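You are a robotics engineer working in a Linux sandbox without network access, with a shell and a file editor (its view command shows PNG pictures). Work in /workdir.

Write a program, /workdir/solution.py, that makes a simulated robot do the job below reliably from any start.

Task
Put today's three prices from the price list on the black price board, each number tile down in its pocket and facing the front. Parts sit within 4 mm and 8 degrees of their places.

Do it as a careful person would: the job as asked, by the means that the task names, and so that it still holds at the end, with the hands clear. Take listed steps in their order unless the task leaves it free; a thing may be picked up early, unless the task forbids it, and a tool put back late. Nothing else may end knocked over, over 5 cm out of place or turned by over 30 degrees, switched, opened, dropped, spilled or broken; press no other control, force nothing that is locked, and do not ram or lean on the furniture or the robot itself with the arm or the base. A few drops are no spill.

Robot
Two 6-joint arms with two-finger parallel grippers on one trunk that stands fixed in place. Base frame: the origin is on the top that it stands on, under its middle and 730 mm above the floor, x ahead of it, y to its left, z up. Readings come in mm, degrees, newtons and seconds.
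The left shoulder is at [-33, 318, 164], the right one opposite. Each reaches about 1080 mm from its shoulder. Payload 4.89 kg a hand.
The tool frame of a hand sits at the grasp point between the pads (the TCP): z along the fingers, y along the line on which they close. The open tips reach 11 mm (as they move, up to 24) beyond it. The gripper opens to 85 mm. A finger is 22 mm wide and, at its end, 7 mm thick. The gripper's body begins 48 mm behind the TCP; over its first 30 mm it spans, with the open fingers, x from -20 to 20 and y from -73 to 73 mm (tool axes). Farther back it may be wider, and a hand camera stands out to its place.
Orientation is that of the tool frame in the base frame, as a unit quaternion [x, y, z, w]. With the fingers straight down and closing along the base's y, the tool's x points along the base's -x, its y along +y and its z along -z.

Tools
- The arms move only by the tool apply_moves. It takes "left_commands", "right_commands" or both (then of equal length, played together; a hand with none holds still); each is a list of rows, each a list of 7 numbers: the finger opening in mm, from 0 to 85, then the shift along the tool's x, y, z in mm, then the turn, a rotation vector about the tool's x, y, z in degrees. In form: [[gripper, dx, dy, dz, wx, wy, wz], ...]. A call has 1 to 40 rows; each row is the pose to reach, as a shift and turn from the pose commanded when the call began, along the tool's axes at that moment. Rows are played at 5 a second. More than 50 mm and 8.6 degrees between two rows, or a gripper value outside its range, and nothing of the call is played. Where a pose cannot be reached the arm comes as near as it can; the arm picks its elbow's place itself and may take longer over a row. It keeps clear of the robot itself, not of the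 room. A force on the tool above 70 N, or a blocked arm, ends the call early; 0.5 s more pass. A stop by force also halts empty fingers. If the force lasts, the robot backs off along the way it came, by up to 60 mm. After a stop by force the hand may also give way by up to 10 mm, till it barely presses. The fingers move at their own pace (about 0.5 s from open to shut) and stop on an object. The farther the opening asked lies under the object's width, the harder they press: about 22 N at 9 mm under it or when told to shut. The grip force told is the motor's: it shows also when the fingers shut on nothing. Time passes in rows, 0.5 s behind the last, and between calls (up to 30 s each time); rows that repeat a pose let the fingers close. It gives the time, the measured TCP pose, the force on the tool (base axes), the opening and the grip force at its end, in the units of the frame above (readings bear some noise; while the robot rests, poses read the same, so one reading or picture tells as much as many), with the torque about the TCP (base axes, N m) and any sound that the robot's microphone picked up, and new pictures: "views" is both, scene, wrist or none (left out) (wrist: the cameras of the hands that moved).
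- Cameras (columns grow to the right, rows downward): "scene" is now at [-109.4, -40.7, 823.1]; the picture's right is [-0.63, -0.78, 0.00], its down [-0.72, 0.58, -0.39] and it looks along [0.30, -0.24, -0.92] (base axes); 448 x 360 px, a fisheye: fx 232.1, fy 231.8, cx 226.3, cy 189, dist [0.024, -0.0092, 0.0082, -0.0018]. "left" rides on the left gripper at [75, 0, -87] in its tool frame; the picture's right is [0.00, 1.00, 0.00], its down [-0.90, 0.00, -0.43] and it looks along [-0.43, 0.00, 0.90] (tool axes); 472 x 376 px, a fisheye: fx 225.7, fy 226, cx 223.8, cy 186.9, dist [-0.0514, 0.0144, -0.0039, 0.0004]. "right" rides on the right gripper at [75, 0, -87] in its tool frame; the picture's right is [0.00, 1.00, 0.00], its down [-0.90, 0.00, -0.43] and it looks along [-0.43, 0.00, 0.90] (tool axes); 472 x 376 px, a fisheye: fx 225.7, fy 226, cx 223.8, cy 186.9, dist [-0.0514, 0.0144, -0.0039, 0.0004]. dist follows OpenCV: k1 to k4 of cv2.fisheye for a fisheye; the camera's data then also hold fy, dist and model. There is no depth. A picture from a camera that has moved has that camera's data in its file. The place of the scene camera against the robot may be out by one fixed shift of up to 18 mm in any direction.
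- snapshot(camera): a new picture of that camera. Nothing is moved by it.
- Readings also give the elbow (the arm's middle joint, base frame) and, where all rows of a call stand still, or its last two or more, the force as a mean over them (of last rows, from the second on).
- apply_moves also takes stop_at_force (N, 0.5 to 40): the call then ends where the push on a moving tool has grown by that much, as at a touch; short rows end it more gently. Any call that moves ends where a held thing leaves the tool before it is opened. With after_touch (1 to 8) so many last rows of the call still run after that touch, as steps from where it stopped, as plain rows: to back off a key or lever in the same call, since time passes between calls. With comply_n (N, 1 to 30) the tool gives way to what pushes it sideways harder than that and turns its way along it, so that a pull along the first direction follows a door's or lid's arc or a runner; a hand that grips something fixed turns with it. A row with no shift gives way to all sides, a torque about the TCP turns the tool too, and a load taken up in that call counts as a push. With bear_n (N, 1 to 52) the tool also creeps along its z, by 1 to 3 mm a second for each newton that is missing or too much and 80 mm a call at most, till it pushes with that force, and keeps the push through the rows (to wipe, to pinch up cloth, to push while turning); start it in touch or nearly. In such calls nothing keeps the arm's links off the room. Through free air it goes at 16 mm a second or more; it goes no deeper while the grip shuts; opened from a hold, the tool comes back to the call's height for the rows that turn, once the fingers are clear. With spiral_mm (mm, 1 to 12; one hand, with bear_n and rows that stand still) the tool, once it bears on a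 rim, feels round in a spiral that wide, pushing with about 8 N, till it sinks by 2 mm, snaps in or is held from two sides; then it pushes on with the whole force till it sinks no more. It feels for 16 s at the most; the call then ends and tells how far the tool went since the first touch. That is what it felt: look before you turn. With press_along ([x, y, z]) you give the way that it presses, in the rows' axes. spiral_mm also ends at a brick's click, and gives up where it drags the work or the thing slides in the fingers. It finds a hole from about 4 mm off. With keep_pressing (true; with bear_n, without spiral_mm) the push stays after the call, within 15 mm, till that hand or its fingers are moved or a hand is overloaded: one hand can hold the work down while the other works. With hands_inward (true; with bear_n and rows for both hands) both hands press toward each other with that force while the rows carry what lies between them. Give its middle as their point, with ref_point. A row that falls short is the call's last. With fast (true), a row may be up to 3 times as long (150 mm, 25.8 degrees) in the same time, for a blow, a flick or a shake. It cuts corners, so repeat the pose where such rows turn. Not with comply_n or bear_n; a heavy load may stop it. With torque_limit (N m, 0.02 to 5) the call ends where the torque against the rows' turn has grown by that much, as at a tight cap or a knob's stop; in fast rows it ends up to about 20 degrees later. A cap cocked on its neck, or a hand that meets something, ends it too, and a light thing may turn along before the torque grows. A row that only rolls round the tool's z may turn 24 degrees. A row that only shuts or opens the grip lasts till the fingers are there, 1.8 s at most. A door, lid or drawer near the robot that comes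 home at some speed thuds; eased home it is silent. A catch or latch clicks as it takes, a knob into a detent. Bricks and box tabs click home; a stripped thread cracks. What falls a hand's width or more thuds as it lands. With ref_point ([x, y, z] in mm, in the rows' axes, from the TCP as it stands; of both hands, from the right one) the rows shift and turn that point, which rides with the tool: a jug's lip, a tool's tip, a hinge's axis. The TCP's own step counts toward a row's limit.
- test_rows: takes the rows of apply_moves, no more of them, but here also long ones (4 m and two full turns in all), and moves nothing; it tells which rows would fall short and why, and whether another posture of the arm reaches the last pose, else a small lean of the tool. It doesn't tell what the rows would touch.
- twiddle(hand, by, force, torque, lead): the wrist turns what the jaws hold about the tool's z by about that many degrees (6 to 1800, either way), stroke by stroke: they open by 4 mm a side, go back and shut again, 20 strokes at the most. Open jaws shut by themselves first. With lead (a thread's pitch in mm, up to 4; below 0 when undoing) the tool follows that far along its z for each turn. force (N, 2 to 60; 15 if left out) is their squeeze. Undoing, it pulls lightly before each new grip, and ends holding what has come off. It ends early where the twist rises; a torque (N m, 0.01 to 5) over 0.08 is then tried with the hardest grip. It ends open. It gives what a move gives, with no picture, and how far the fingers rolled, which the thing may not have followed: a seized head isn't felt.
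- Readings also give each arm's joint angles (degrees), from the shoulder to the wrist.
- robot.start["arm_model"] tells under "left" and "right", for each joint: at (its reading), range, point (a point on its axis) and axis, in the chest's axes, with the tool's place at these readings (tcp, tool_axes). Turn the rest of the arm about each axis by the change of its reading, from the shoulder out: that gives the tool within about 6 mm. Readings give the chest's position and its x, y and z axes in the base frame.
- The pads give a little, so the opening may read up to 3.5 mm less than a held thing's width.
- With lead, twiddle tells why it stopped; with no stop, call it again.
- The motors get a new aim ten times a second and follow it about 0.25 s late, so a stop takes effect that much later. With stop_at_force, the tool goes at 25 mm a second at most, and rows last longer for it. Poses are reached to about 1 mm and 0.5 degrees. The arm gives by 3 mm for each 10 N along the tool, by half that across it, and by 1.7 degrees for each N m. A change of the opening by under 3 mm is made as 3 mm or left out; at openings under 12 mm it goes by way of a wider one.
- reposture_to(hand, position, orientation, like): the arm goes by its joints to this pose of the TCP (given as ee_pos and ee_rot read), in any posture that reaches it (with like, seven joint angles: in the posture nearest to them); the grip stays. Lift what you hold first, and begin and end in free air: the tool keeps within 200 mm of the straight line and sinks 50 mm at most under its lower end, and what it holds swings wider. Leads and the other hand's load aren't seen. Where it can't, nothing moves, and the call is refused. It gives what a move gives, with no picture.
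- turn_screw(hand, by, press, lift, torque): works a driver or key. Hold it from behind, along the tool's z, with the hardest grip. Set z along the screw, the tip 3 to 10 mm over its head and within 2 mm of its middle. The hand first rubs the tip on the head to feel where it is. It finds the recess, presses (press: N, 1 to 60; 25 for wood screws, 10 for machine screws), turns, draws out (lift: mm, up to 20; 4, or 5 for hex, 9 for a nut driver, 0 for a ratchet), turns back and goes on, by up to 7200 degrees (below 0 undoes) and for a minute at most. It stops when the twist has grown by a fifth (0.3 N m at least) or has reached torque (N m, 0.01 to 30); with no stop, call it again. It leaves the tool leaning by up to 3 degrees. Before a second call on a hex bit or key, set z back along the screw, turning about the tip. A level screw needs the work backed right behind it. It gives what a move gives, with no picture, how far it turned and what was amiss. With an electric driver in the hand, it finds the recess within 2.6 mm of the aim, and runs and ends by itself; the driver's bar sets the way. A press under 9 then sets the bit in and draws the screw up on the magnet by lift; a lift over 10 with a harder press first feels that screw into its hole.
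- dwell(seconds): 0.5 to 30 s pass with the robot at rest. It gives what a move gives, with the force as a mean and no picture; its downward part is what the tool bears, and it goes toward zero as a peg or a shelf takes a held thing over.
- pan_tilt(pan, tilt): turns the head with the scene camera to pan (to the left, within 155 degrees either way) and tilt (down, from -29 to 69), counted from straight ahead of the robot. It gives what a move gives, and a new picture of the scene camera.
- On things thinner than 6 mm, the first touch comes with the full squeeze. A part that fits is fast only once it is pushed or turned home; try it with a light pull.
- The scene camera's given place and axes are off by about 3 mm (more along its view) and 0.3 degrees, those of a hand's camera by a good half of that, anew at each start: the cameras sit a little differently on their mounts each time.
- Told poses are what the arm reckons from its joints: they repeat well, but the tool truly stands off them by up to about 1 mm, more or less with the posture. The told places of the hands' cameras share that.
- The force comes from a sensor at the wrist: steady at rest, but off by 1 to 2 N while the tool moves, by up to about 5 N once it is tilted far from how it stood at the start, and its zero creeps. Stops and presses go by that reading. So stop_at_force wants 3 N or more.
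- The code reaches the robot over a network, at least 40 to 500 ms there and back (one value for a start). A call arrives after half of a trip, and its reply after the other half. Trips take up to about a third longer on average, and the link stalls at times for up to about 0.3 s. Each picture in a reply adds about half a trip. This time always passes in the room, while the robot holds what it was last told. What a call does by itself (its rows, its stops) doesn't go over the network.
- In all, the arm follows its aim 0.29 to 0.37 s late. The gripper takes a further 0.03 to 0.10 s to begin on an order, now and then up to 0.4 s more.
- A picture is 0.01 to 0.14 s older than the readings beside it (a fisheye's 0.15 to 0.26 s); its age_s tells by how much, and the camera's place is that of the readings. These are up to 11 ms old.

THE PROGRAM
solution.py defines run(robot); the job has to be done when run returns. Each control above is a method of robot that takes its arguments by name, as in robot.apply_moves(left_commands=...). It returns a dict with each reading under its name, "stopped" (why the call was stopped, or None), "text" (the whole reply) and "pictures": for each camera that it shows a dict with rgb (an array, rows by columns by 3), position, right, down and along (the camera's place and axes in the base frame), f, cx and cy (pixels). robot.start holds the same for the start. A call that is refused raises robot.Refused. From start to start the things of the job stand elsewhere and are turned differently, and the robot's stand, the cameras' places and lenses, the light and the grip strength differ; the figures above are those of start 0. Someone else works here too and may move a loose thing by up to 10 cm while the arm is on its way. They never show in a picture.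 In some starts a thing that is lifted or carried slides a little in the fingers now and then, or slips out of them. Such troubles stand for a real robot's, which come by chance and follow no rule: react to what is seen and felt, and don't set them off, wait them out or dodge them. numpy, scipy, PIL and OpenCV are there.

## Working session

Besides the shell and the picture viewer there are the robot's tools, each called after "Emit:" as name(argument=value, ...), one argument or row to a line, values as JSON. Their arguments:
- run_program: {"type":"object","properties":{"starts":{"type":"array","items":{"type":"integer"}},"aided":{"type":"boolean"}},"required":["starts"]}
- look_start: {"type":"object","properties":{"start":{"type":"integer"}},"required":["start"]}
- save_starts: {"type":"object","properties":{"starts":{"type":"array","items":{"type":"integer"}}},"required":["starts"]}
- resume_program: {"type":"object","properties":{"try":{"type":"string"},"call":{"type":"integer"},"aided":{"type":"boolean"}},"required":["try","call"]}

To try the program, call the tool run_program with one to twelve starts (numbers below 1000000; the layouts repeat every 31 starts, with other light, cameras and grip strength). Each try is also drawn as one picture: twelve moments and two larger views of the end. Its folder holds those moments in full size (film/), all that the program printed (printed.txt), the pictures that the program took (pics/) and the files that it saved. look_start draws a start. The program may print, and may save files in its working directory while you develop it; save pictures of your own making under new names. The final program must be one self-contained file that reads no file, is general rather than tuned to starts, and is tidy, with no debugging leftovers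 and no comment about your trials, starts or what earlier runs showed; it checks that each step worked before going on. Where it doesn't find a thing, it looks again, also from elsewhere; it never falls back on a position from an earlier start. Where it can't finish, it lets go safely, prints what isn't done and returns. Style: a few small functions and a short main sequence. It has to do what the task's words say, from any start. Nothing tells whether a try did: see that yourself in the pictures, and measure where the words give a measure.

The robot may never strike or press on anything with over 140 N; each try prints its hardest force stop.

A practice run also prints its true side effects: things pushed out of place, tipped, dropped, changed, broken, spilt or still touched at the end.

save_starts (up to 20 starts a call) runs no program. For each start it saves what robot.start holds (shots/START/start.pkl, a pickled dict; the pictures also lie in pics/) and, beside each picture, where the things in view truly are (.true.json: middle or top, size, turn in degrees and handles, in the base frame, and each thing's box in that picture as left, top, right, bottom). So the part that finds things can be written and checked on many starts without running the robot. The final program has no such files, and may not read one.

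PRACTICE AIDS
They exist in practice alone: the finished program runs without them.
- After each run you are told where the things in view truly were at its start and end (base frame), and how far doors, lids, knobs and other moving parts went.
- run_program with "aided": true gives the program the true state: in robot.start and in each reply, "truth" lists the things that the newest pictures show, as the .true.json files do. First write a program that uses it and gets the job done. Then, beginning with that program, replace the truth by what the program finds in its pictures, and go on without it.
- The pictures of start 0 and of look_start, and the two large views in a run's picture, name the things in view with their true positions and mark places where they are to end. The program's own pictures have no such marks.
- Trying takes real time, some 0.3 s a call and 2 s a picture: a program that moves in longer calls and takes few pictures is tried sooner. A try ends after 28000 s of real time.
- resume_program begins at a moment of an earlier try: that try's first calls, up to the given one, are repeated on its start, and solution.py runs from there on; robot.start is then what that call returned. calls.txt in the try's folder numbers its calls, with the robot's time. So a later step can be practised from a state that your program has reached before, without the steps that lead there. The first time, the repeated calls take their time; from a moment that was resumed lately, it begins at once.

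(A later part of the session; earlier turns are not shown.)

```bash
cd /workdir && cat build.sh && wc -l src/* && cat src/geo.py src/things.py src/view.py
```

```text
#!/bin/sh
# usage: build.sh [extra dev files]
cd /workdir && cat src/geo.py src/things.py src/view.py src/read.py src/arm.py src/cell.py src/loose.py src/plan.py src/job.py "$@" > solution.py && python -c "import solution" && wc -l solution.py
  149 src/arm.py
  188 src/cell.py
  109 src/geo.py
  157 src/job.py
  106 src/loose.py
   97 src/plan.py
   54 src/read.py
   32 src/things.py
  128 src/view.py
 1020 total
"""Sets the prices of the price list on the price board, tile by tile.

Lengths are in mm and angles in degrees. Poses are 4 x 4 matrices.
A thing's x points to its back, its y to its left and its z up.
"""
from functools import cache, partial
from itertools import islice, pairwise, product

import cv2
import numpy as np
from numpy.linalg import inv, norm
from scipy.ndimage import gaussian_filter
from scipy.spatial.transform import Rotation


class Unfinished(Exception):
    """The job cannot be carried on."""


class Mishap(Exception):
    """A step went wrong. If a tile is astray, the argument is the point where it was last."""


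# ---------------------------------------------------------------- geometry

GREEN, WOOD, WHITE, BLACK, YELLOW, PRINT = range(6)
UP = np.array([0., 0., 1.])


def pose(at=(0, 0, 0), **turns):
    """A shift, followed by turns about the named axes."""
    T = np.eye(4)
    T[:3, 3] = at
    for axis, angle in turns.items():
        T[:3, :3] = T[:3, :3] @ Rotation.from_euler(axis, angle, degrees=True).as_matrix()
    return T


def poses(vectors):
    """Poses from rows of a shift and a rotation vector."""
    vectors = np.array(vectors, float)
    T = np.tile(np.eye(4), (len(vectors), 1, 1))
    T[:, :3, 3] = vectors[:, :3]
    T[:, :3, :3] = Rotation.from_rotvec(vectors[:, 3:], degrees=True).as_matrix()
    return T


def vector(T):
    return np.r_[T[:3, 3], Rotation.from_matrix(T[:3, :3]).as_rotvec(degrees=True)]


def apart(A, B):
    """How far two poses lie apart, with a degree counted as a millimetre."""
    return norm(vector(inv(A) @ B))


def raised(T, rise):
    return pose(rise * UP) @ T


def apply(T, points):
    return points @ T[..., :3, :3].swapaxes(-1, -2) + T[..., None, :3, 3]


def grid(*axes):
    return np.stack(np.meshgrid(*axes, indexing='ij'), -1).reshape(-1, len(axes))


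def box(centre, size, paint=BLACK, **turns):
    return pose(centre, **turns), np.array(size) / 2, paint


def surface(boxes, spacing):
    """Points all over the boxes."""
    points = []
    for T, half, _ in boxes:
        unit = grid(*[np.linspace(-1, 1, int(2 * h / spacing) + 2) for h in half])
        points.append(apply(T, unit[abs(unit).max(1) == 1] * half))
    return np.concatenate(points)


def cast(boxes, eye, rays):
    """How far each ray goes till it meets a box or the table, and the paint there."""
    depth = eye[2] / np.maximum(-rays[:, 2], 1e-3)
    paint = np.full(len(rays), GREEN)
    for T, half, colour in boxes:
        to = T[:3, 3] - eye
        near = np.flatnonzero(rays @ to > (np.sqrt(to @ to - half @ half) if to @ to > half @ half else -np.inf))
        along = rays[near] @ T[:3, :3] + 1e-9
        middle, spread = to @ T[:3, :3] / along, half / abs(along)
        enter, leave = (middle - spread).max(1), (middle + spread).min(1)
        hit = (0 < enter) & (enter < leave) & (enter < depth[near])
        depth[near[hit]], paint[near[hit]] = enter[hit], colour
    return depth, paint


def distance(boxes, points):
    """Distance of each point from the nearest box; zero inside one."""
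    least, columns = np.full(len(points), np.inf), np.ascontiguousarray(points.T)
    for T, half, _ in boxes:
        out = abs(T[:3, :3].T @ (columns - T[:3, 3:])) - half[:, None]
        least = np.minimum(least, (np.maximum(out, 0) ** 2).sum(0))
    return np.sqrt(least)


def room(boxes, points):
    """The least room between the points and the boxes or the table."""
    points = points.reshape(-1, 3)
    return min(distance(boxes, points).min(), points[:, 2].min())


# ---------------------------------------------------------------- the things

TILE = np.array([5., 32., 50.])
POCKETS = {(row, k): pose((50 * row, 40 * k, 33 + 36 * row))
           for row, count in enumerate((3, 4, 4)) for k in range(count)}
SLOTS = {(row, k): pose((55 * row, 45 * k, 32)) for row in (-1, 0, 1) for k in (-1, 0, 1)}
BOARD = [part for row in range(3) for part in (
    box((12.5 + 50 * row, 129, 10 + 18 * row), (50, 310, 20 + 36 * row)),
    box((50 * row, 212.5, 38 + 36 * row), (5, 133, 36), YELLOW))]
BOARD += [part for T in POCKETS.values() for part in (
    box(T[:3, 3] - 13 * UP, (13, 39.5, .2), WHITE), box(T[:3, 3] - 13 * UP, (7.5, 34, .3)))]
HOLDER = [box((0, 0, 9), (150, 144, 18), WOOD)]
CARD = [box((0, 0, 134), (3, 420, 300), WHITE, y=27), box((-7, 0, 120), (4, 380, 150), PRINT, y=27),
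        box((96, 0, 133), (3, 420, 272), WHITE, y=-12), box((28, 0, 1), (192, 420, 2), WHITE)]
PRICE_COLUMN = pose((-4.5, -125, 125), y=27)


class Thing:
    """Boxes at a pose, with places for tiles. digits holds the tiles that stand there: None till one is read."""

    def __init__(self, parts, places, T, digits=()):
        self.parts, self.places, self.T, self.digits = parts, places, T, dict(digits)
        self.reviewed = self.drawn = False

    def place(self, key):
        return self.T @ self.places[key]

    def boxes(self, without=None):
        tiles = [(self.places[key], TILE / 2, WHITE) for key in self.digits if key != without]
        return [(self.T @ T, half, paint) for T, half, paint in self.parts + tiles]

class Camera:
    """A fisheye camera at the place where it took a picture."""

    def __init__(self, picture, on_hand=True):
        self.camera, self.on_hand = picture, on_hand
        self.eye = np.array(picture['position'], float)
        self.axes = np.array([picture[key] for key in ('right', 'down', 'along')], float)

    def project(self, points):
        """Columns and rows of the points, and whether they are in the picture, clear of the hand."""
        c = self.camera
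        x, y, z = np.moveaxis((points - self.eye) @ self.axes.T, -1, 0)
        radius = np.hypot(x, y) + 1e-9
        angle = np.arctan2(radius, z)
        scale = angle * np.polyval([*c['dist'][::-1], 1], angle ** 2) / radius
        u, v = c['f'] * x * scale + c['cx'], c['fy'] * y * scale + c['cy']
        rows, columns = c['rgb'].shape[:2]
        seen = (angle < 1.02) & (u > 0) & (u < columns - 1) & (v > 0) & (v < rows - 1)
        if self.on_hand:
            seen &= v - c['cy'] < np.clip(.7 * abs(u - c['cx']) - 25, 12, 50)
        return u * seen, v * seen, seen

    def rays(self):
        """The direction in which each pixel looks, row by row."""
        c = self.camera
        v, u = grid(*map(np.arange, c['rgb'].shape[:2])).T
        x, y = (u - c['cx']) / c['f'], (v - c['cy']) / c['fy']
        angle = bent = np.hypot(x, y) + 1e-9
        for _ in range(5):
            angle = bent / np.polyval([*c['dist'][::-1], 1], angle ** 2)
        return np.c_[x * np.sin(angle) / bent, y * np.sin(angle) / bent, np.cos(angle)] @ self.axes

    def expects(self, boxes, points):
        """What should be seen in the direction of each point: its place and its paint."""
        rays = (points - self.eye) / norm(points - self.eye, axis=1, keepdims=True)
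        depth, paint = cast(boxes, self.eye, rays)
        return self.eye + rays * depth[:, None], paint


class View(Camera):
    """A picture, balanced on the green of the table, whose pixels are sorted into paints."""

    def __init__(self, picture, on_hand=True):
        super().__init__(picture, on_hand)
        self.rgb = picture['rgb'].astype(np.float32) + 1
        smooth = cv2.GaussianBlur(self.rgb, (0, 0), 2).reshape(-1, 3)
        smooth = smooth[(smooth[:, 1] > smooth[:, 1].max() / 4) & (smooth[:, 2] > .6 * smooth[:, 1])]
        greenness = smooth[:, 1] / smooth[:, ::2].max(1)
        self.rgb /= np.median(smooth[greenness >= np.percentile(greenness, 90)], 0)
        r, light, b = np.log(cv2.GaussianBlur(self.rgb, (0, 0), .6)).transpose(2, 0, 1)
        r, b = r - light, b - light
        paint = np.select([(b < -.4) & (r < .3), (r > .1) & (r < .6) & (b < np.clip(.4 * r - .11, -.05, -.01)),
                           r > .4, (r + .7 * b < .08) & (light > -.9), light - 7 * np.clip(b - .12, -.05, .06) < -.45],
                          [YELLOW, WOOD, WHITE, GREEN, BLACK], WHITE)
        paints = np.eye(PRINT + 1, dtype=np.float32)[paint]
        ink = (b > .16) & (r > 0) & (cv2.dilate(light, np.ones((5, 5))) > np.maximum(light + .3, .1))
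        paints[..., PRINT] = cv2.dilate(ink.astype(np.uint8), np.ones((9, 9)))
        self.paints = cv2.GaussianBlur(paints, (0, 0), .8)

    def shows(self, points, paint, unseen=0.):
        """How much the picture shows that paint at each point."""
        u, v, seen = self.project(points)
        return np.where(seen, self.paints[np.rint(v).astype(int), np.rint(u).astype(int), paint], unseen)

    def face(self, T, lefts, heights):
        """The colours on the y-z plane of a pose, as seen squarely from its front."""
        points = apply(T, grid([0.], heights, lefts)[:, [0, 2, 1]]).reshape(len(heights), -1, 3)
        u, v, _ = self.project(points)
        return cv2.remap(self.rgb, u.astype(np.float32), v.astype(np.float32), cv2.INTER_LINEAR)


def climb(score, T, spread, rounds):
    """Improves a pose by ever smaller random nudges, each along a few of its axes."""
    random = np.random.default_rng(0)
    for k in range(rounds):
        nudges = random.normal(size=(50, 6)) * (random.random((50, 6)) < .6) * spread * .8 ** k
        options = T @ poses(np.r_[np.zeros((1, 6)), nudges])
        T = options[np.argmax(score(options))]
    return T


def likeness(view, thing, others, count):
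    """A function that tells, from 0 to 1, how well poses of the thing agree with the view."""
    random = np.random.default_rng(0)
    boxes = thing.boxes()
    aims = np.concatenate([apply(T, random.uniform(-1, 1, (count // len(boxes), 3)) * (half + 2 + half.max() / 6))
                           for T, half, _ in boxes])
    points, paint = view.expects(boxes + others, aims)
    keep = view.project(points)[2] & (distance(others, points) > .1) & (distance(boxes, points) < 70)
    points, paint = apply(inv(thing.T), points[keep]), paint[keep]
    members = paint[:, None] == np.arange(PRINT + 1)
    counts = members.sum(0)
    weights = np.sqrt(counts) / max(np.sqrt(counts).sum(), 1)

    def score(options):
        agreement = view.shows(apply(options, points), paint, .3) @ members / np.maximum(counts, 1)
        return np.exp(np.log(.05 + .95 * agreement) @ weights) * (len(points) > count / 10)
    return score


def fit(view, thing, others):
    """Moves the thing's model onto what the view shows; gives the likeness."""
    for size in (9, 4, 2):
        score = likeness(view, thing, others, 4000)
        thing.T = climb(score, thing.T, size * np.array([1, 1, 0, 0, 0, .6]), 11)
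    return score(thing.T[None])[0]


def stray_wood(view, thing, others):
    """The share of wood that the view shows on the bare table round the thing, or lacks on it."""
    points = apply(thing.T, grid(*[np.arange(-130, 131, 5)] * 2, [9]))
    paint = view.expects(thing.boxes() + others, points)[1]
    wood = points[(paint == WOOD) & view.project(points)[2]]
    return (view.shows(points[paint == GREEN], WOOD).sum() + view.shows(wood, GREEN).sum()) / max(len(wood), 1)


def search(view, thing, others, spots):
    """Tries the thing on all free spots, facing the robot more or less; gives the best likeness."""
    score = likeness(view, thing, [], 250)
    spots = spots[distance(others, spots) > 30]
    turned = [poses(np.c_[spots, np.tile((0, 0, turn), (len(spots), 1))]) for turn in range(-60, 61, 10)]
    firsts = np.array([options[np.argmax(score(options))] for options in turned])
    found = []
    for thing.T in firsts[np.argsort(-score(firsts))[:4]]:
        found.append((fit(view, thing, others) * (distance(others, thing.T[None, :3, 3])[0] > 30), thing.T))
    best, thing.T = max(found, key=lambda pair: pair[0])
    return best
```

```bash
cd /workdir && cat src/arm.py src/cell.py
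```

```text
# ---------------------------------------------------------------- an arm

DOWN = pose(y=180)
HOVER = 70
TRAVEL_GAP = 12


def reach_of_tips(opening):
    return 24 - 13 * (opening / 85) ** 2.7


@cache
def hand_shape(opening):
    """Points on the fingers, the linkage, the body and the camera, in the tool frame."""
    tip, gap = reach_of_tips(opening), opening / 2
    fingers = [box((0, side * (gap + thick / 2), tip - back), (22, thick, long))
               for side in (-1, 1) for thick, back, long in ((7, 2.5, 5), (14, 22, 34))]
    links = [part for side in (-1, 1) for part in (
        box((0, side * (gap + 18), tip - 46), (34, 36, 18)), box((0, side * (gap / 2 + 32), -40), (42, 54, 18)))]
    body = [box((0, 0, -64), (48, 150, 36)), box((20, 0, -102), (156, 92, 50))]
    return np.r_[surface(fingers, 7), surface(links, 13), surface(body, 18)]


def backed(T, way):
    return T @ pose(-way * UP)


def slant(T):
    """Angle between a tool pose's fingers and straight down."""
    return np.degrees(np.arccos(np.clip(-T[2, 2], -1, 1)))


class Arm:
    """One arm. It moves on arcs round its base, with the wrist's roll kept within its range."""

    def __init__(self, robot, name):
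        self.robot, self.name, self.reply, self.opening = robot, name, robot.start, 18
        self.base = np.array(robot.start['arm_model'][name]['point'][0]) * (1, 1, 0)
        self.side = np.sign(self.base[1])
        self.first_tool, self.first_camera = self.tool(), Camera(robot.start['pictures'][name])
        self.mount = apply(inv(self.first_tool), self.first_camera.eye[None])[0]
        self.camera_error = np.zeros(3)

    def reading(self, key):
        return self.reply[f'{self.name}_{key}']

    def tool(self):
        T = pose(self.reading('ee_pos'))
        T[:3, :3] = Rotation.from_quat(self.reading('ee_rot')).as_matrix()
        return T

    def polar(self, T):
        """Radius, bearing and height about the base, and the turn away from the easiest wrist."""
        x, y, z = T[:3, 3] - self.base
        bearing = np.degrees(np.arctan2(y, x))
        return np.r_[np.hypot(x, y), bearing, z, vector(pose(z=-bearing - 20 * self.side) @ T @ DOWN)[3:]]

    def cartesian(self, radius, bearing, height, *turn):
        upright = pose(self.base, z=bearing) @ pose((radius, 0, height), z=20 * self.side)
        return upright @ poses([(0, 0, 0, *(turn or (0, 0, 0)))])[0] @ DOWN

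    def path(self, stops, step=40):
        """Poses from the first stop through the others, at most a step and 8 degrees apart."""
        path = []
        for a, b in pairwise(map(self.polar, stops)):
            d = b - a
            length = norm([d[0], np.radians(d[1]) * max(a[0], b[0]), d[2]])
            count = int(max(length / step, (abs(d[1]) + norm(d[3:])) / 8)) + 1
            path += [self.cartesian(*(a + d * k / count)) for k in range(1, count + 1)]
        return path

    def wrist(self, T):
        """The middles of balls, 55 mm in radius, that hold the wrist's joints with the tool at T."""
        centre, offset = backed(T, 242)[:3, 3], -134 * self.side
        x, y, _ = centre - self.base
        heading = np.arctan2(y, x) - np.arcsin(np.clip(offset / np.hypot(x, y), -1, 1))
        across = np.array([-np.sin(heading), np.cos(heading), 0])
        inward = np.cross(across, T[:3, 2])
        row = centre + 100 * inward / norm(inward) - np.outer((0, .5, 1, 1.3), offset * across)
        return np.r_[row, [centre, centre + 75 * T[:3, 2]]]

    def room(self, boxes, path, shape):
        """The least room that a shape in the tool frame and the wrist have along the poses."""
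        return min(room(boxes, apply(np.array(path), shape)), room(boxes, np.array([*map(self.wrist, path)])) - 55)

    def aloft(self, T):
        radius, bearing, height, _, _, roll = self.polar(T)
        return self.cartesian(max(radius, 380), bearing, max(height, 380), 0, 0, roll)

    def route(self, boxes, shape, start, goal, before=(), after=(), floor=0):
        """Stops on a way that is clear and within reach, as are the stops before and after it, or None."""
        gap = max(min(TRAVEL_GAP, self.room(boxes, [start, goal], shape)) - 1, 0)
        ends = ([raised(T, max(floor + height - T[2, 3], 0)) for T in (start, goal)] for height in range(90, 400, 40))
        clear = (pair for pair in ends if self.room(boxes, self.path([start, *pair, goal], 20), shape) > gap)
        lowest = next(clear, None)
        for pair in [lowest] * bool(lowest) + [[self.aloft(start), self.aloft(goal)]]:
            if (self.room(boxes, self.path([start, *pair, goal], 20), shape) > gap
                    and self.reaches([*before, *pair, goal, *after])):
                return [*pair, goal]
        return None

    def rows(self, path):
        back = inv(self.tool())
        return {f'{self.name}_commands': [[self.opening, *vector(back @ T).tolist()] for T in path]}

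    def reaches(self, stops):
        legs = [self.path(leg) for leg in pairwise([self.tool(), *stops])]
        every = sum(map(len, legs)) // (40 - len(legs)) + 1
        rows = [T for leg in legs for T in leg[::-every][::-1]]
        try:
            return 'short' not in self.robot.test_rows(**self.rows(rows))['text']
        except self.robot.Refused:
            return False

    def play(self, path, **options):
        """Plays the poses in one call; tells whether it ran to its end."""
        self.reply = self.robot.apply_moves(**self.rows(path), **options)
        return not self.reply['stopped']

    def move(self, *stops, step=40):
        """Goes from stop to stop; tells whether it arrived."""
        for stop in stops:
            while apart(self.tool(), stop) > 4:
                path = self.path([self.tool(), stop], step)[:18]
                if not self.play(path + path[-1:] * 2) or apart(self.tool(), path[-1]) > 4:
                    return False
        return True

    def feel(self, goal, step):
        """Goes slowly toward the goal till it touches something; gives the way that is left."""
        self.play(self.path([self.tool(), goal], step), stop_at_force=4)
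        return norm((self.tool() - goal)[:3, 3])

    def grip(self, opening):
        self.opening = opening
        self.play([self.tool()] * 4)

    def holds(self):
        return self.opening == 0 and self.reading('opening') > 1

    def sees(self, T, points):
        """Whether the hand's camera would have all the points in view with the tool at T."""
        return self.first_camera.project(apply(self.first_tool @ inv(T), points))[2].all()

    def view(self):
        picture = self.robot.snapshot(camera=self.name)['pictures'][self.name]
        return View({**picture, 'position': picture['position'] + self.tool()[:3, :3] @ self.camera_error})


# ---------------------------------------------------------------- the robot among the things

SPOTS = grid(np.arange(0, 680, 15.), np.arange(-720, 450, 15.), [0.])
FRONT_VIEWS = [(away, azimuth, 48) for away in (210, 280) for azimuth in (0, -30, 30, -55, 55)]


class Cell:
    """The two arms, of which one at most is over the table, and what is known of the things."""

    def __init__(self, robot):
        self.robot, self.things, self.arm = robot, [], None
        self.arms = [Arm(robot, 'left'), Arm(robot, 'right')]

    def boxes(self, without=None):
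        return [part for thing in self.things if thing is not without for part in thing.boxes()]

    def source(self, digit):
        """The thing and the place to take a digit from: a loose tile first, an unread one last."""
        options = [(thing, key) for thing in self.things if thing is not self.board
                   for key, shown in thing.digits.items() if shown in (digit, None)]
        if not options:
            raise Unfinished(f'there is no tile with a {digit}')
        return min(options, key=lambda pair: (pair[0] in self.holders, pair[0].digits[pair[1]] is None, pair[1]))

    def remoteness(self, digit):
        thing, _ = self.source(digit)
        return norm(thing.T[:3, 3] - (self.arm or self.arms[0]).base) * (thing in self.holders)

    def forget(self, thing, key):
        del thing.digits[key]
        if not thing.parts:
            self.things.remove(thing)

    def go(self, goal, load=None):
        """Takes the working hand to the goal, by a higher way if it is stopped. load is its shape with a tile."""
        arm = self.arm
        shape = hand_shape(arm.opening) if load is None else load
        for floor in (0, 120, 240):
            stops = arm.route(self.boxes(), shape, arm.tool(), goal, floor=floor)
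            arrived = stops and arm.move(*stops)
            if load is not None and not arm.holds():
                raise Mishap(arm.tool()[:3, 3])
            if arrived:
                return
        raise Unfinished(f'the {arm.name} arm finds no free way')

    def use(self, arm):
        """Swings the working arm out of the way and this one, if any, in."""
        if arm is self.arm:
            return
        if self.arm:
            self.go(self.arm.cartesian(380, -10, 450) if self.arm.side > 0 else self.arm.cartesian(290, 10, 560))
        for swinging, place in ((self.arm, (270, 157, 600)), (arm, (290, 10, 560))):
            if swinging and swinging.side < 0 and not swinging.move(swinging.cartesian(*place)):
                raise Unfinished('the right arm is blocked')
        self.arm = arm

    def arms_for(self, point):
        """Brings in the arms that may reach the point one after the other, the likelier first."""
        for arm in sorted(self.arms, key=lambda arm: norm(point - arm.base) - 250 * (arm is self.arm)):
            if norm(point - arm.base) < 900:
                self.use(arm)
                yield arm

    def view_from(self, options):
        """A view from the first of a few tool poses that the working arm can take and leave again, or None."""
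        arm, boxes, shape = self.arm, self.boxes(), hand_shape(self.arm.opening)
        for T in islice((T for T in options if arm.room(boxes, [T], shape) > 2 * TRAVEL_GAP), 4):
            stops = arm.route(boxes, shape, arm.tool(), T, after=[arm.aloft(T)])
            if stops:
                return arm.view() if arm.move(*stops) else None
        return None

    def look(self, points, eye):
        """A view of the points from the eye's place, or None."""
        arm = self.arm
        x, y, _ = points.mean(0) - eye
        aimed, now = pose(eye, z=np.degrees(np.arctan2(y, x))), arm.polar(arm.tool())
        options = [aimed @ pose(y=-tilt, z=turn) @ DOWN @ pose(-arm.mount)
                   for tilt in (0, 25, 50) for turn in range(0, 360, 45)]
        options = [T for T in options if arm.sees(T, points)]
        return self.view_from(sorted(options, key=lambda T: 2 * slant(T) + norm((arm.polar(T) - now)[3:])))

    def views(self, T, points, angles):
        """Views of the points from round about them: each by distance, azimuth from T's front and elevation."""
        middle = points.mean(0)
        for _ in self.arms_for(middle):
            for away, azimuth, elevation in angles:
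                view = self.look(points, middle - away * (T @ pose(z=azimuth, y=elevation))[:3, 0])
                if view:
                    yield view

    def refit(self, view, thing):
        """Corrects the thing's pose by the view; tells whether the view shows it well enough for that."""
        before, others = thing.T, self.boxes(thing)
        if (fit(view, thing, others) < .6 or apart(before, thing.T) > 45
                or thing in self.holders and stray_wood(view, thing, others) > .15):
            thing.T = before
            return False
        thing.reviewed = False
        return True

    def calibrate(self):
        """Looks down on the pockets with the wrist rolled four ways, to place both them and the hand's camera."""
        arm, board, middle = self.arm, self.board, pose((50, 60, 0))
        options = [board.T @ middle @ pose(190 * UP, z=roll) @ DOWN @ pose((-40, 0, 0)) for roll in range(0, 360, 90)]
        equations, found, arm.camera_error = [], [], np.zeros(3)
        for T in sorted(options, key=lambda T: arm.polar(T)[5]):
            view = self.view_from([T])
            if view and self.refit(view, board):
                equations.append(np.c_[np.eye(2), -T[:2, :2]])
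                found.append(vector(board.T @ middle))
        if not found:
            raise Unfinished(f'the {arm.name} hand cannot see the pockets')
        equations.append(.3 * np.eye(4)[2:])
        x, y, *error = np.linalg.lstsq(np.vstack(equations), np.r_[np.array(found)[:, :2].ravel(), 0, 0])[0]
        arm.camera_error[:2], board.T = error, pose((x, y, 0), z=np.median(found, 0)[5]) @ inv(middle)

    def overview(self, pan=0):
        self.use(None)
        return View(self.robot.pan_tilt(pan=pan, tilt=66)['pictures']['scene'], on_hand=False)

    def survey(self):
        """Finds the board, the tile holders and the price list from above."""
        for self.arm in self.arms:
            self.use(None)
        for pan in (0, -20, 20):
            self.scene, self.things = self.overview(pan), []
            for parts, places, least in ((BOARD, POCKETS, .45), *[(HOLDER, SLOTS, .45)] * 2, (CARD, {}, .6)):
                thing = Thing(parts, places, pose((300, -130, 0)), dict.fromkeys(places if parts is HOLDER else ()))
                if search(self.scene, thing, self.boxes(), SPOTS) > least:
                    self.things.append(thing)
            if len(self.things) == 4:
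                self.board, *self.holders, self.card = self.things
                return
        raise Unfinished('the board, the two tile holders and the price list were not all found')

    def review(self):
        """Looks from above again and follows what has been moved. The fixed board tells the camera's error."""
        self.scene, twin = self.overview(), Thing(BOARD, POCKETS, self.board.T, self.board.digits)
        fit(self.scene, twin, self.boxes(self.board))
        self.scene.eye += (self.board.T - twin.T)[:3, 3]
        for thing in (*self.holders, self.card):
            twin = Thing(thing.parts, thing.places, thing.T, thing.digits)
            near = SPOTS[norm(SPOTS - thing.T[:3, 3], axis=1) < 160]
            if search(self.scene, twin, self.boxes(thing), near) > .45 and apart(twin.T, thing.T) > 15:
                thing.T = twin.T
            thing.reviewed = True

    def read_prices(self):
        """The digit that each pocket is to show."""
        for _ in range(3):
            points = apply(self.card.T @ PRICE_COLUMN, grid([0], [-80, 90], [-95, 90]))
            for view in islice(self.views(self.card.T, points, list(product((260, 330), (0, -20, 20), (47, 62)))), 4):
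                self.refit(view, self.card)
                digits = read_list(view, self.card)
                if digits.keys() == POCKETS.keys() and None not in digits.values():
                    return digits
            self.review()
        raise Unfinished('the price list could not be read')

    def read_tiles(self, thing):
        """Reads the thing's unread tiles and forgets those that are not there; tells whether it saw the thing."""
        def unread():
            return [key for key, digit in thing.digits.items() if digit is None]
        seen, upper = False, grid([-TILE[0] / 2], (-9, 0, 9), (10, 15, 20))
        points = np.concatenate([apply(thing.place(key), grid([0], [-16, 16], [0, 25])) for key in unread()])
        for view in islice(self.views(thing.T, points, FRONT_VIEWS), 5):
            if thing is not self.board and not self.refit(view, thing):
                continue
            seen = True
            for key in unread():
                thing.digits[key] = read_tile(view, thing.place(key))
                bare = sum(view.shows(apply(thing.place(key), upper), paint).mean() for paint in (WOOD, GREEN))
                if thing.digits[key] is None and bare > .9:
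                    del thing.digits[key]
            if not unread():
                break
        return seen

    def read_holder(self, holder):
        for _ in range(3):
            if self.read_tiles(holder):
                return
            self.review()
        raise Unfinished('a tile holder could not be seen from near by')
```

```bash
cd /workdir && cat src/loose.py src/plan.py src/job.py
```

```text
# ---------------------------------------------------------------- finding a loose tile

RING_VIEWS = [(230, azimuth, 55) for azimuth in (0, 120, 240)] + [(230, 0, 85)] + [
    (250, azimuth, 55) for azimuth in (60, 180, 300)]
FLIPS = [pose(), pose(x=180), pose(y=180), pose(z=180)]


class Evidence:
    """Where a view shows white that no known thing explains (1), and where it shows no white (-1)."""

    def __init__(self, view, boxes):
        depth, paint = (values.reshape(view.rgb.shape[:2]) for values in cast(boxes, view.eye, view.rays()))
        explained = cv2.dilate(np.isin(paint, (WHITE, PRINT)).astype(np.uint8), np.ones((7, 7)))
        white = view.paints[..., WHITE]
        _, patches, sizes, _ = cv2.connectedComponentsWithStats((white > .5) * (1 - explained))
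        explained[(sizes[patches, cv2.CC_STAT_AREA] > 3500) & (patches > 0)] = 1
        self.view, self.depth = view, cv2.dilate(depth, np.ones((3, 3)))
        self.votes = np.minimum(2 * white - 1, 1 - explained)

    def at(self, points):
        """The votes on a tile's being at the points; none where they are hidden."""
        u, v, seen = self.view.project(points)
        pixels = np.rint(v).astype(int), np.rint(u).astype(int)
        return self.votes[pixels] * (seen & (norm(points - self.view.eye, axis=-1) < self.depth[pixels] + 3))


@cache
def tile_skin():
    """Points on a tile's six sides, and their outward normals, each as long as its share of the area."""
    points, normals = [], []
    for axis, sign in product(range(3), (-1, 1)):
        ticks = [(np.arange(count) + .5) / count - .5 for count in (2, 8, 12)]
        ticks[axis] = [sign / 2]
        side = grid(*ticks) * TILE
        points.append(side)
        normals.append(np.tile(sign * np.eye(3)[axis] * TILE.prod() / TILE[axis] / len(side), (len(side), 1)))
    return np.concatenate(points), np.concatenate(normals)


def coverage(evidence, options):
    """For each pose of a tile, the area in mm² of unexplained white that it covers, less that of other paints."""
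    points, normals = tile_skin()
    points, normals, total = apply(options, points), normals @ options[:, :3, :3].swapaxes(1, 2), 0
    for item in evidence:
        rays = item.view.eye - points
        total += (item.at(points) * np.maximum((normals * rays).sum(-1), 0) / norm(rays, axis=-1)).sum(-1)
    return total / len(evidence)


def ground(boxes, point):
    """The height of what lies below a point."""
    return point[2] - cast(boxes, point, -UP[None])[0][0]


def at_rest(T, boxes):
    """The pose set level if it nearly is, and then down on what lies below if it nearly is."""
    axis = np.argmax(abs(T[2, :3]))
    if abs(T[2, axis]) < np.cos(np.radians(13)):
        return T
    T = T.copy()
    T[:3, :3] = Rotation.align_vectors(UP, T[:3, axis] * np.sign(T[2, axis]))[0].as_matrix() @ T[:3, :3]
    drop = T[2, 3] - TILE[axis] / 2 - ground(boxes, T[:3, 3] + 5 * UP)
    return raised(T, -drop) if abs(drop) < 6 else T


def fit_tile(evidence, boxes, near):
    """The pose of the tile that best explains the views round about a point, and the area that it explains."""
    side, random, score = np.arange(-160, 161, 4.), np.random.default_rng(0), partial(coverage, evidence)
    cells = grid(near[0] + side, near[1] + side, np.arange(2, 150, 4.))
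    votes = np.maximum(np.mean([item.at(cells) for item in evidence], 0) - .2, 0)
    middle = cells[np.argmax(gaussian_filter(votes.reshape(len(side), len(side), -1) ** 2, 2.5))]
    turns = [pose(z=turn, y=lean, x=roll) for turn, lean, roll in product(range(0, 180, 20), range(-90, 90, 30), (0, 90))]
    shifts = poses(np.c_[middle + random.normal(size=(40, 3)) * 6, np.zeros((40, 3))])
    firsts = np.array([options[np.argmax(score(options))] for options in (shifts @ T for T in turns)])
    fits = np.array([climb(score, T, np.repeat((4, 14), 3), 14) for T in firsts[np.argsort(-score(firsts))[:8]]])
    T = at_rest(fits[np.argmax(score(fits))], boxes)
    turn = pose(-T[:3, 3]) @ T
    T = climb(lambda options: score(options @ turn), pose(T[:3, 3]), np.array([2, 2, 0, 0, 0, 3]), 10) @ turn
    return T, score(T[None])[0]


def turned_right(T, views):
    """Which way round the tile lies, and its digit; if no digit shows, its front is taken to be the hidden side."""
    for flip, view in product(FLIPS, views):
        digit = read_tile(view, T @ flip)
        if digit is not None:
            return T @ flip, digit
    return max((T @ flip for flip in FLIPS), key=lambda T: T[2, 0] + T[2, 2] / 10), None


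def find_tile(cell, near):
    """Looks round about a point for a tile that is in no known place, and adds it to the things."""
    for _ in range(3):
        near = np.r_[near[:2], ground(cell.boxes(), near * (1, 1, 0) + 200 * UP) + 15]
        views = list(islice(cell.views(pose(), near + grid(*[(-35, 35)] * 2, [0]), RING_VIEWS), 5))
        if len(views) < 2:
            break
        T, area = fit_tile([Evidence(view, cell.boxes()) for view in views], cell.boxes(), near)
        if area > 150 and norm((T[:3, 3] - near)[:2]) < 50:
            T, digit = turned_right(T, views)
            cell.things.append(Thing([], {0: pose(-T[:3, 3] * (1, 1, 0)) @ T}, pose(T[:3, 3] * (1, 1, 0)), {0: digit}))
            return
        near = T[:3, 3]
    raise Unfinished('a tile that got away was not found again')


# ---------------------------------------------------------------- planning how to move a tile

MOST_SLANT = 50
TILE_POINTS = surface([box((0, 0, 0), TILE)], 8)
PAD = grid(np.arange(-10.5, 11), [0.], np.arange(-36.5, 0))
STANCES = [[pose(25 * UP)], [pose(16 * UP, x=turn) for turn in (90, -90)], [pose(2.5 * UP, y=turn) for turn in (90, -90)]]


class Grasp:
    """A hold on a tile: the tool's pose in the tile's frame, with the pads on two opposite sides."""

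    def __init__(self, T, width):
        self.T, self.opening = T, width + 13
        self.open, self.shut = hand_shape(self.opening), hand_shape(width)
        self.load = np.r_[self.shut, apply(inv(T), TILE_POINTS)]
        self.area = (abs(apply(T, PAD + reach_of_tips(width) * UP)) < TILE / 2).all(1).sum()

    def room(self, arm, boxes, tile):
        """The least room that the hand has at a tile, and as it comes or leaves."""
        T = tile @ self.T
        return min(arm.room(boxes, [T], self.shut), arm.room(boxes, [backed(T, way) for way in (0, 20, 45)], self.open))


def grasps(arm, boxes, tiles, axes):
    """Holds that suit the tile at each of the poses, one for each way to point the hand, the best first."""
    found, floor = [], apply(tiles[0], TILE_POINTS)[:, 2].min() + .7
    boxes = [part for part in boxes if distance([part], np.array(tiles)[:, :3, 3]).min() < 330]
    for axis, lean, roll in product(axes, range(0, 360, 15), (0, 180)):
        turn = (pose(z=-90), pose(), pose(x=90))[axis] @ pose(y=lean, z=roll)
        steepest = max(slant(tile @ turn) for tile in tiles)
        if steepest > MOST_SLANT:
            continue
        options = []
        for tips in grid(*[[0] if k in (0, axis) else TILE[k] * np.array([0, -.27, .27]) for k in range(3)]):
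            T = tiles[0] @ pose(tips) @ backed(turn, reach_of_tips(TILE[axis]))
            T = raised(T, max(floor - apply(T, hand_shape(TILE[axis]))[:, 2].min(), 0))
            grasp = Grasp(inv(tiles[0]) @ T, TILE[axis])
            gap = min(grasp.room(arm, boxes, tile) for tile in tiles) if grasp.area > 10 else 0
            if gap > .2:
                twist = sum(norm(arm.polar(tile @ grasp.T)[3:]) for tile in tiles)
                options.append((steepest / 15 + twist / 300 + norm(tips) / 10 - min(gap, 4) - np.log(grasp.area), grasp))
        found += sorted(options, key=lambda pair: pair[0])[:1]
    return [grasp for _, grasp in sorted(found, key=lambda pair: pair[0])]


def way_out(arm, boxes, tile, grasp):
    """The stops by which the hand comes to the tile and lifts it clear, or None if it cannot."""
    T = tile @ grasp.T
    there = arm.route(boxes, grasp.open, arm.tool(), backed(T, HOVER), after=[T])
    for lift in ([raised(T, HOVER)], [raised(T, 17), backed(raised(T, 17), HOVER - 17)]) if there else ():
        if arm.room(boxes, arm.path([raised(T, 17), *lift], 10), grasp.load) > .2 and arm.reaches([*there, T, *lift]):
            return [*there, T], lift
    return None


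def can_put(arm, boxes, before, grasp, target):
    """Whether the hand, after these stops, can take its tile to the target and leave it there."""
    T = target @ grasp.T
    return grasp.room(arm, boxes, target) > .2 and bool(
        arm.route(boxes, grasp.load, before[-1], raised(T, HOVER), before, [T, backed(T, HOVER)]))


def free_spots(cell, near):
    """Bare spots on the table that are handy for the working arm, the nearest to a point first."""
    around = SPOTS[:, None] + grid(*[(-45, 0, 45)] * 2, [0])
    reach = norm(SPOTS - cell.arm.base, axis=1)
    spots = SPOTS[(distance(cell.boxes(), SPOTS) > 75) & (320 < reach) & (reach < 600) & (norm(SPOTS, axis=1) > 200)
                  & (cell.scene.shows(around, GREEN).mean(1) > .9)]
    chosen = []
    for spot in spots[np.argsort(norm(spots - near, axis=1))]:
        if all(norm(spot - other) > 80 for other in chosen):
            chosen.append(spot)
    return chosen[:3]


def table_targets(cell, grasp, stances):
    """Poses on the table, in one of the stances, at which the held tile could be left."""
    spots = free_spots(cell, cell.arm.tool()[:3, 3])
    targets = [pose(spot, z=turn) @ stance for spot in spots for stance in stances for turn in range(0, 360, 45)]
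    return sorted((T for T in targets if slant(T @ grasp.T) < MOST_SLANT),
                  key=lambda T: norm(cell.arm.polar(T @ grasp.T)[3:]))


def plan_move(cell, thing, key, stances, pocket=None):
    """A grasp, the stops that lift the tile, and a target: the pocket's pose or a stance on the table. Or None."""
    tile, boxes = thing.place(key), cell.boxes(thing) + thing.boxes(key)
    for arm in cell.arms_for(tile[:3, 3]):
        tiles, axes = ([tile], range(3)) if pocket is None else ([tile, pocket], [0])
        for grasp in grasps(arm, boxes, tiles, axes):
            targets = table_targets(cell, grasp, stances) if pocket is None else [pocket]
            stops = targets and way_out(arm, boxes, tile, grasp)
            for target in targets[:12] if stops else ():
                if can_put(arm, boxes, [*stops[0], *stops[1]], grasp, target):
                    return grasp, [inv(tile) @ T for T in stops[1]], target
    return None


# ---------------------------------------------------------------- handling tiles

def leave(cell, grasp):
    """Opens the fingers and draws the hand back."""
    cell.arm.grip(grasp.opening)
    cell.arm.move(backed(cell.arm.tool(), HOVER), step=15)


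def take_hold(cell, thing, key, grasp):
    """Looks at the tile from just above it, feels down and shuts the fingers on it."""
    arm = cell.arm
    arm.opening = grasp.opening
    cell.go(backed(thing.place(key) @ grasp.T, HOVER))
    if thing.parts and not cell.refit(arm.view(), thing) and not thing.reviewed:
        raise Mishap
    goal = thing.place(key) @ grasp.T
    if arm.move(backed(goal, 38)) and arm.feel(goal, 4) < 5:
        arm.grip(0)
    if not (arm.holds() and abs(arm.reading('opening') + 13 - grasp.opening) < 4):
        leave(cell, grasp)
        cell.forget(thing, key)
        raise Mishap(goal[:3, 3])


def pick(cell, thing, key, grasp, lift):
    take_hold(cell, thing, key, grasp)
    stops = [thing.place(key) @ T for T in lift]
    cell.forget(thing, key)
    cell.arm.move(*stops, step=12)


def insert(cell, grasp, pocket):
    """Feels the held tile down into the pocket and lets go; tells whether it went in."""
    arm, goal = cell.arm, cell.board.place(pocket) @ grasp.T
    for spiral in (4, 8):
        cell.go(raised(goal, HOVER), grasp.load)
        arm.move(raised(goal, 30), step=15)
        touch = arm.feel(raised(goal, -2), 2) - 2
        if arm.holds():
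            arm.play([arm.tool()] * 5, bear_n=8, press_along=(-arm.tool()[2, :3]).tolist(),
                     **({'spiral_mm': spiral} if touch > 8 else {}))
        left = (arm.tool() - goal)[2, 3]
        if arm.holds() and (left < 8 or touch - left > 10):
            leave(cell, grasp)
            return True
        arm.move(raised(arm.tool(), HOVER - left), step=12)
    return False


def set_down(cell, grasp, target):
    """Feels the held tile down onto the table, lets go and looks how it has come to rest."""
    goal = target @ grasp.T
    cell.go(raised(goal, HOVER), grasp.load)
    cell.arm.move(raised(goal, 22), step=15)
    cell.arm.feel(raised(goal, -12), 2)
    leave(cell, grasp)
    find_tile(cell, target[:3, 3])


def put_aside(cell, grasp):
    """Sets the held tile down anywhere on the bare table."""
    for stances in STANCES:
        for target in table_targets(cell, grasp, stances)[:12]:
            if can_put(cell.arm, cell.boxes(), [cell.arm.tool()], grasp, target):
                return set_down(cell, grasp, target)
    raise Unfinished('there is no place to set a tile down')


def draw_out(cell, holder):
    """Draws a holder that stands too near an arm's base a little way out, by one of its tiles."""
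    base = min((arm.base for arm in cell.arms), key=lambda base: norm(holder.T[:3, 3] - base))
    away = (holder.T[:3, 3] - base) / norm(holder.T[:3, 3] - base)
    shifts = [pose(40 * pose(z=turn)[:3, :3] @ away) for turn in (0, 25, -25, 50, -50)]
    outline = surface(holder.boxes(), 10)
    shift = next((T for T in shifts if distance(cell.boxes(holder), apply(T, outline)).min() > 5), None)
    for arm in cell.arms_for(holder.T[:3, 3]) if shift is not None and not holder.drawn else ():
        for key in sorted(holder.digits, key=norm):
            tile, boxes = holder.place(key), cell.boxes(holder) + holder.boxes(key)
            for grasp in grasps(arm, boxes, [tile], [0])[:4]:
                if grasp.room(arm, cell.boxes(holder), shift @ tile) > 3 and way_out(arm, boxes, tile, grasp):
                    take_hold(cell, holder, key, grasp)
                    arm.feel(shift @ arm.tool(), 3)
                    holder.T, holder.drawn = arm.tool() @ inv(holder.places[key] @ grasp.T), True
                    return leave(cell, grasp)
    raise Unfinished('a tile is out of reach')


def advance(cell, pocket, digit):
    """Moves the tile for a pocket one step on: into the pocket if it can, else into a better stance on the table."""
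    thing, key = cell.source(digit)
    goal, tile = cell.board.place(pocket), thing.place(key)
    if thing.digits[key] == digit and tile[2, 2] > .999:
        if apart(tile, goal) < 7:
            cell.forget(thing, key)
            cell.board.digits[pocket] = digit
            return
        plan = plan_move(cell, thing, key, None, goal)
        if plan:
            pick(cell, thing, key, *plan[:2])
            if insert(cell, plan[0], pocket):
                cell.board.digits[pocket] = None
            else:
                put_aside(cell, plan[0])
            return
    for stances in STANCES:
        plan = plan_move(cell, thing, key, stances)
        if plan:
            pick(cell, thing, key, *plan[:2])
            return set_down(cell, plan[0], plan[2])
    if thing not in cell.holders:
        raise Unfinished('a loose tile lies where the fingers cannot take it')
    draw_out(cell, thing)


def fill(cell, pocket, digit):
    for _ in range(12):
        if pocket in cell.board.digits:
            return
        try:
            advance(cell, pocket, digit)
        except Mishap as mishap:
            cell.arm.opening = 18
            cell.review()
            if mishap.args:
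                find_tile(cell, *mishap.args)
    raise Unfinished(f'a {digit} would not go into its pocket')


def set_price(cell, wanted):
    """Fills the pockets of a row, then reads the row and sees to the tiles that do not show right."""
    board = cell.board
    for _ in range(3):
        for pocket in sorted(wanted, key=lambda pocket: cell.remoteness(wanted[pocket])):
            fill(cell, pocket, wanted[pocket])
        if None in board.digits.values():
            cell.read_tiles(board)
        wrong = [pocket for pocket in wanted if board.digits.get(pocket) != wanted[pocket]]
        if not wrong:
            return
        board.digits.pop(wrong[0], None)
        find_tile(cell, board.place(wrong[0])[:3, 3])
    raise Unfinished('a row does not read right')


def run(robot):
    cell = Cell(robot)
    cell.survey()
    for arm, holder in zip(cell.arms, sorted(cell.holders, key=lambda holder: -holder.T[1, 3])):
        cell.use(arm)
        cell.calibrate()
        cell.read_holder(holder)
    prices = cell.read_prices()
    for row in range(3):
        set_price(cell, {pocket: digit for pocket, digit in prices.items() if pocket[0] == row})
    cell.use(None)
```

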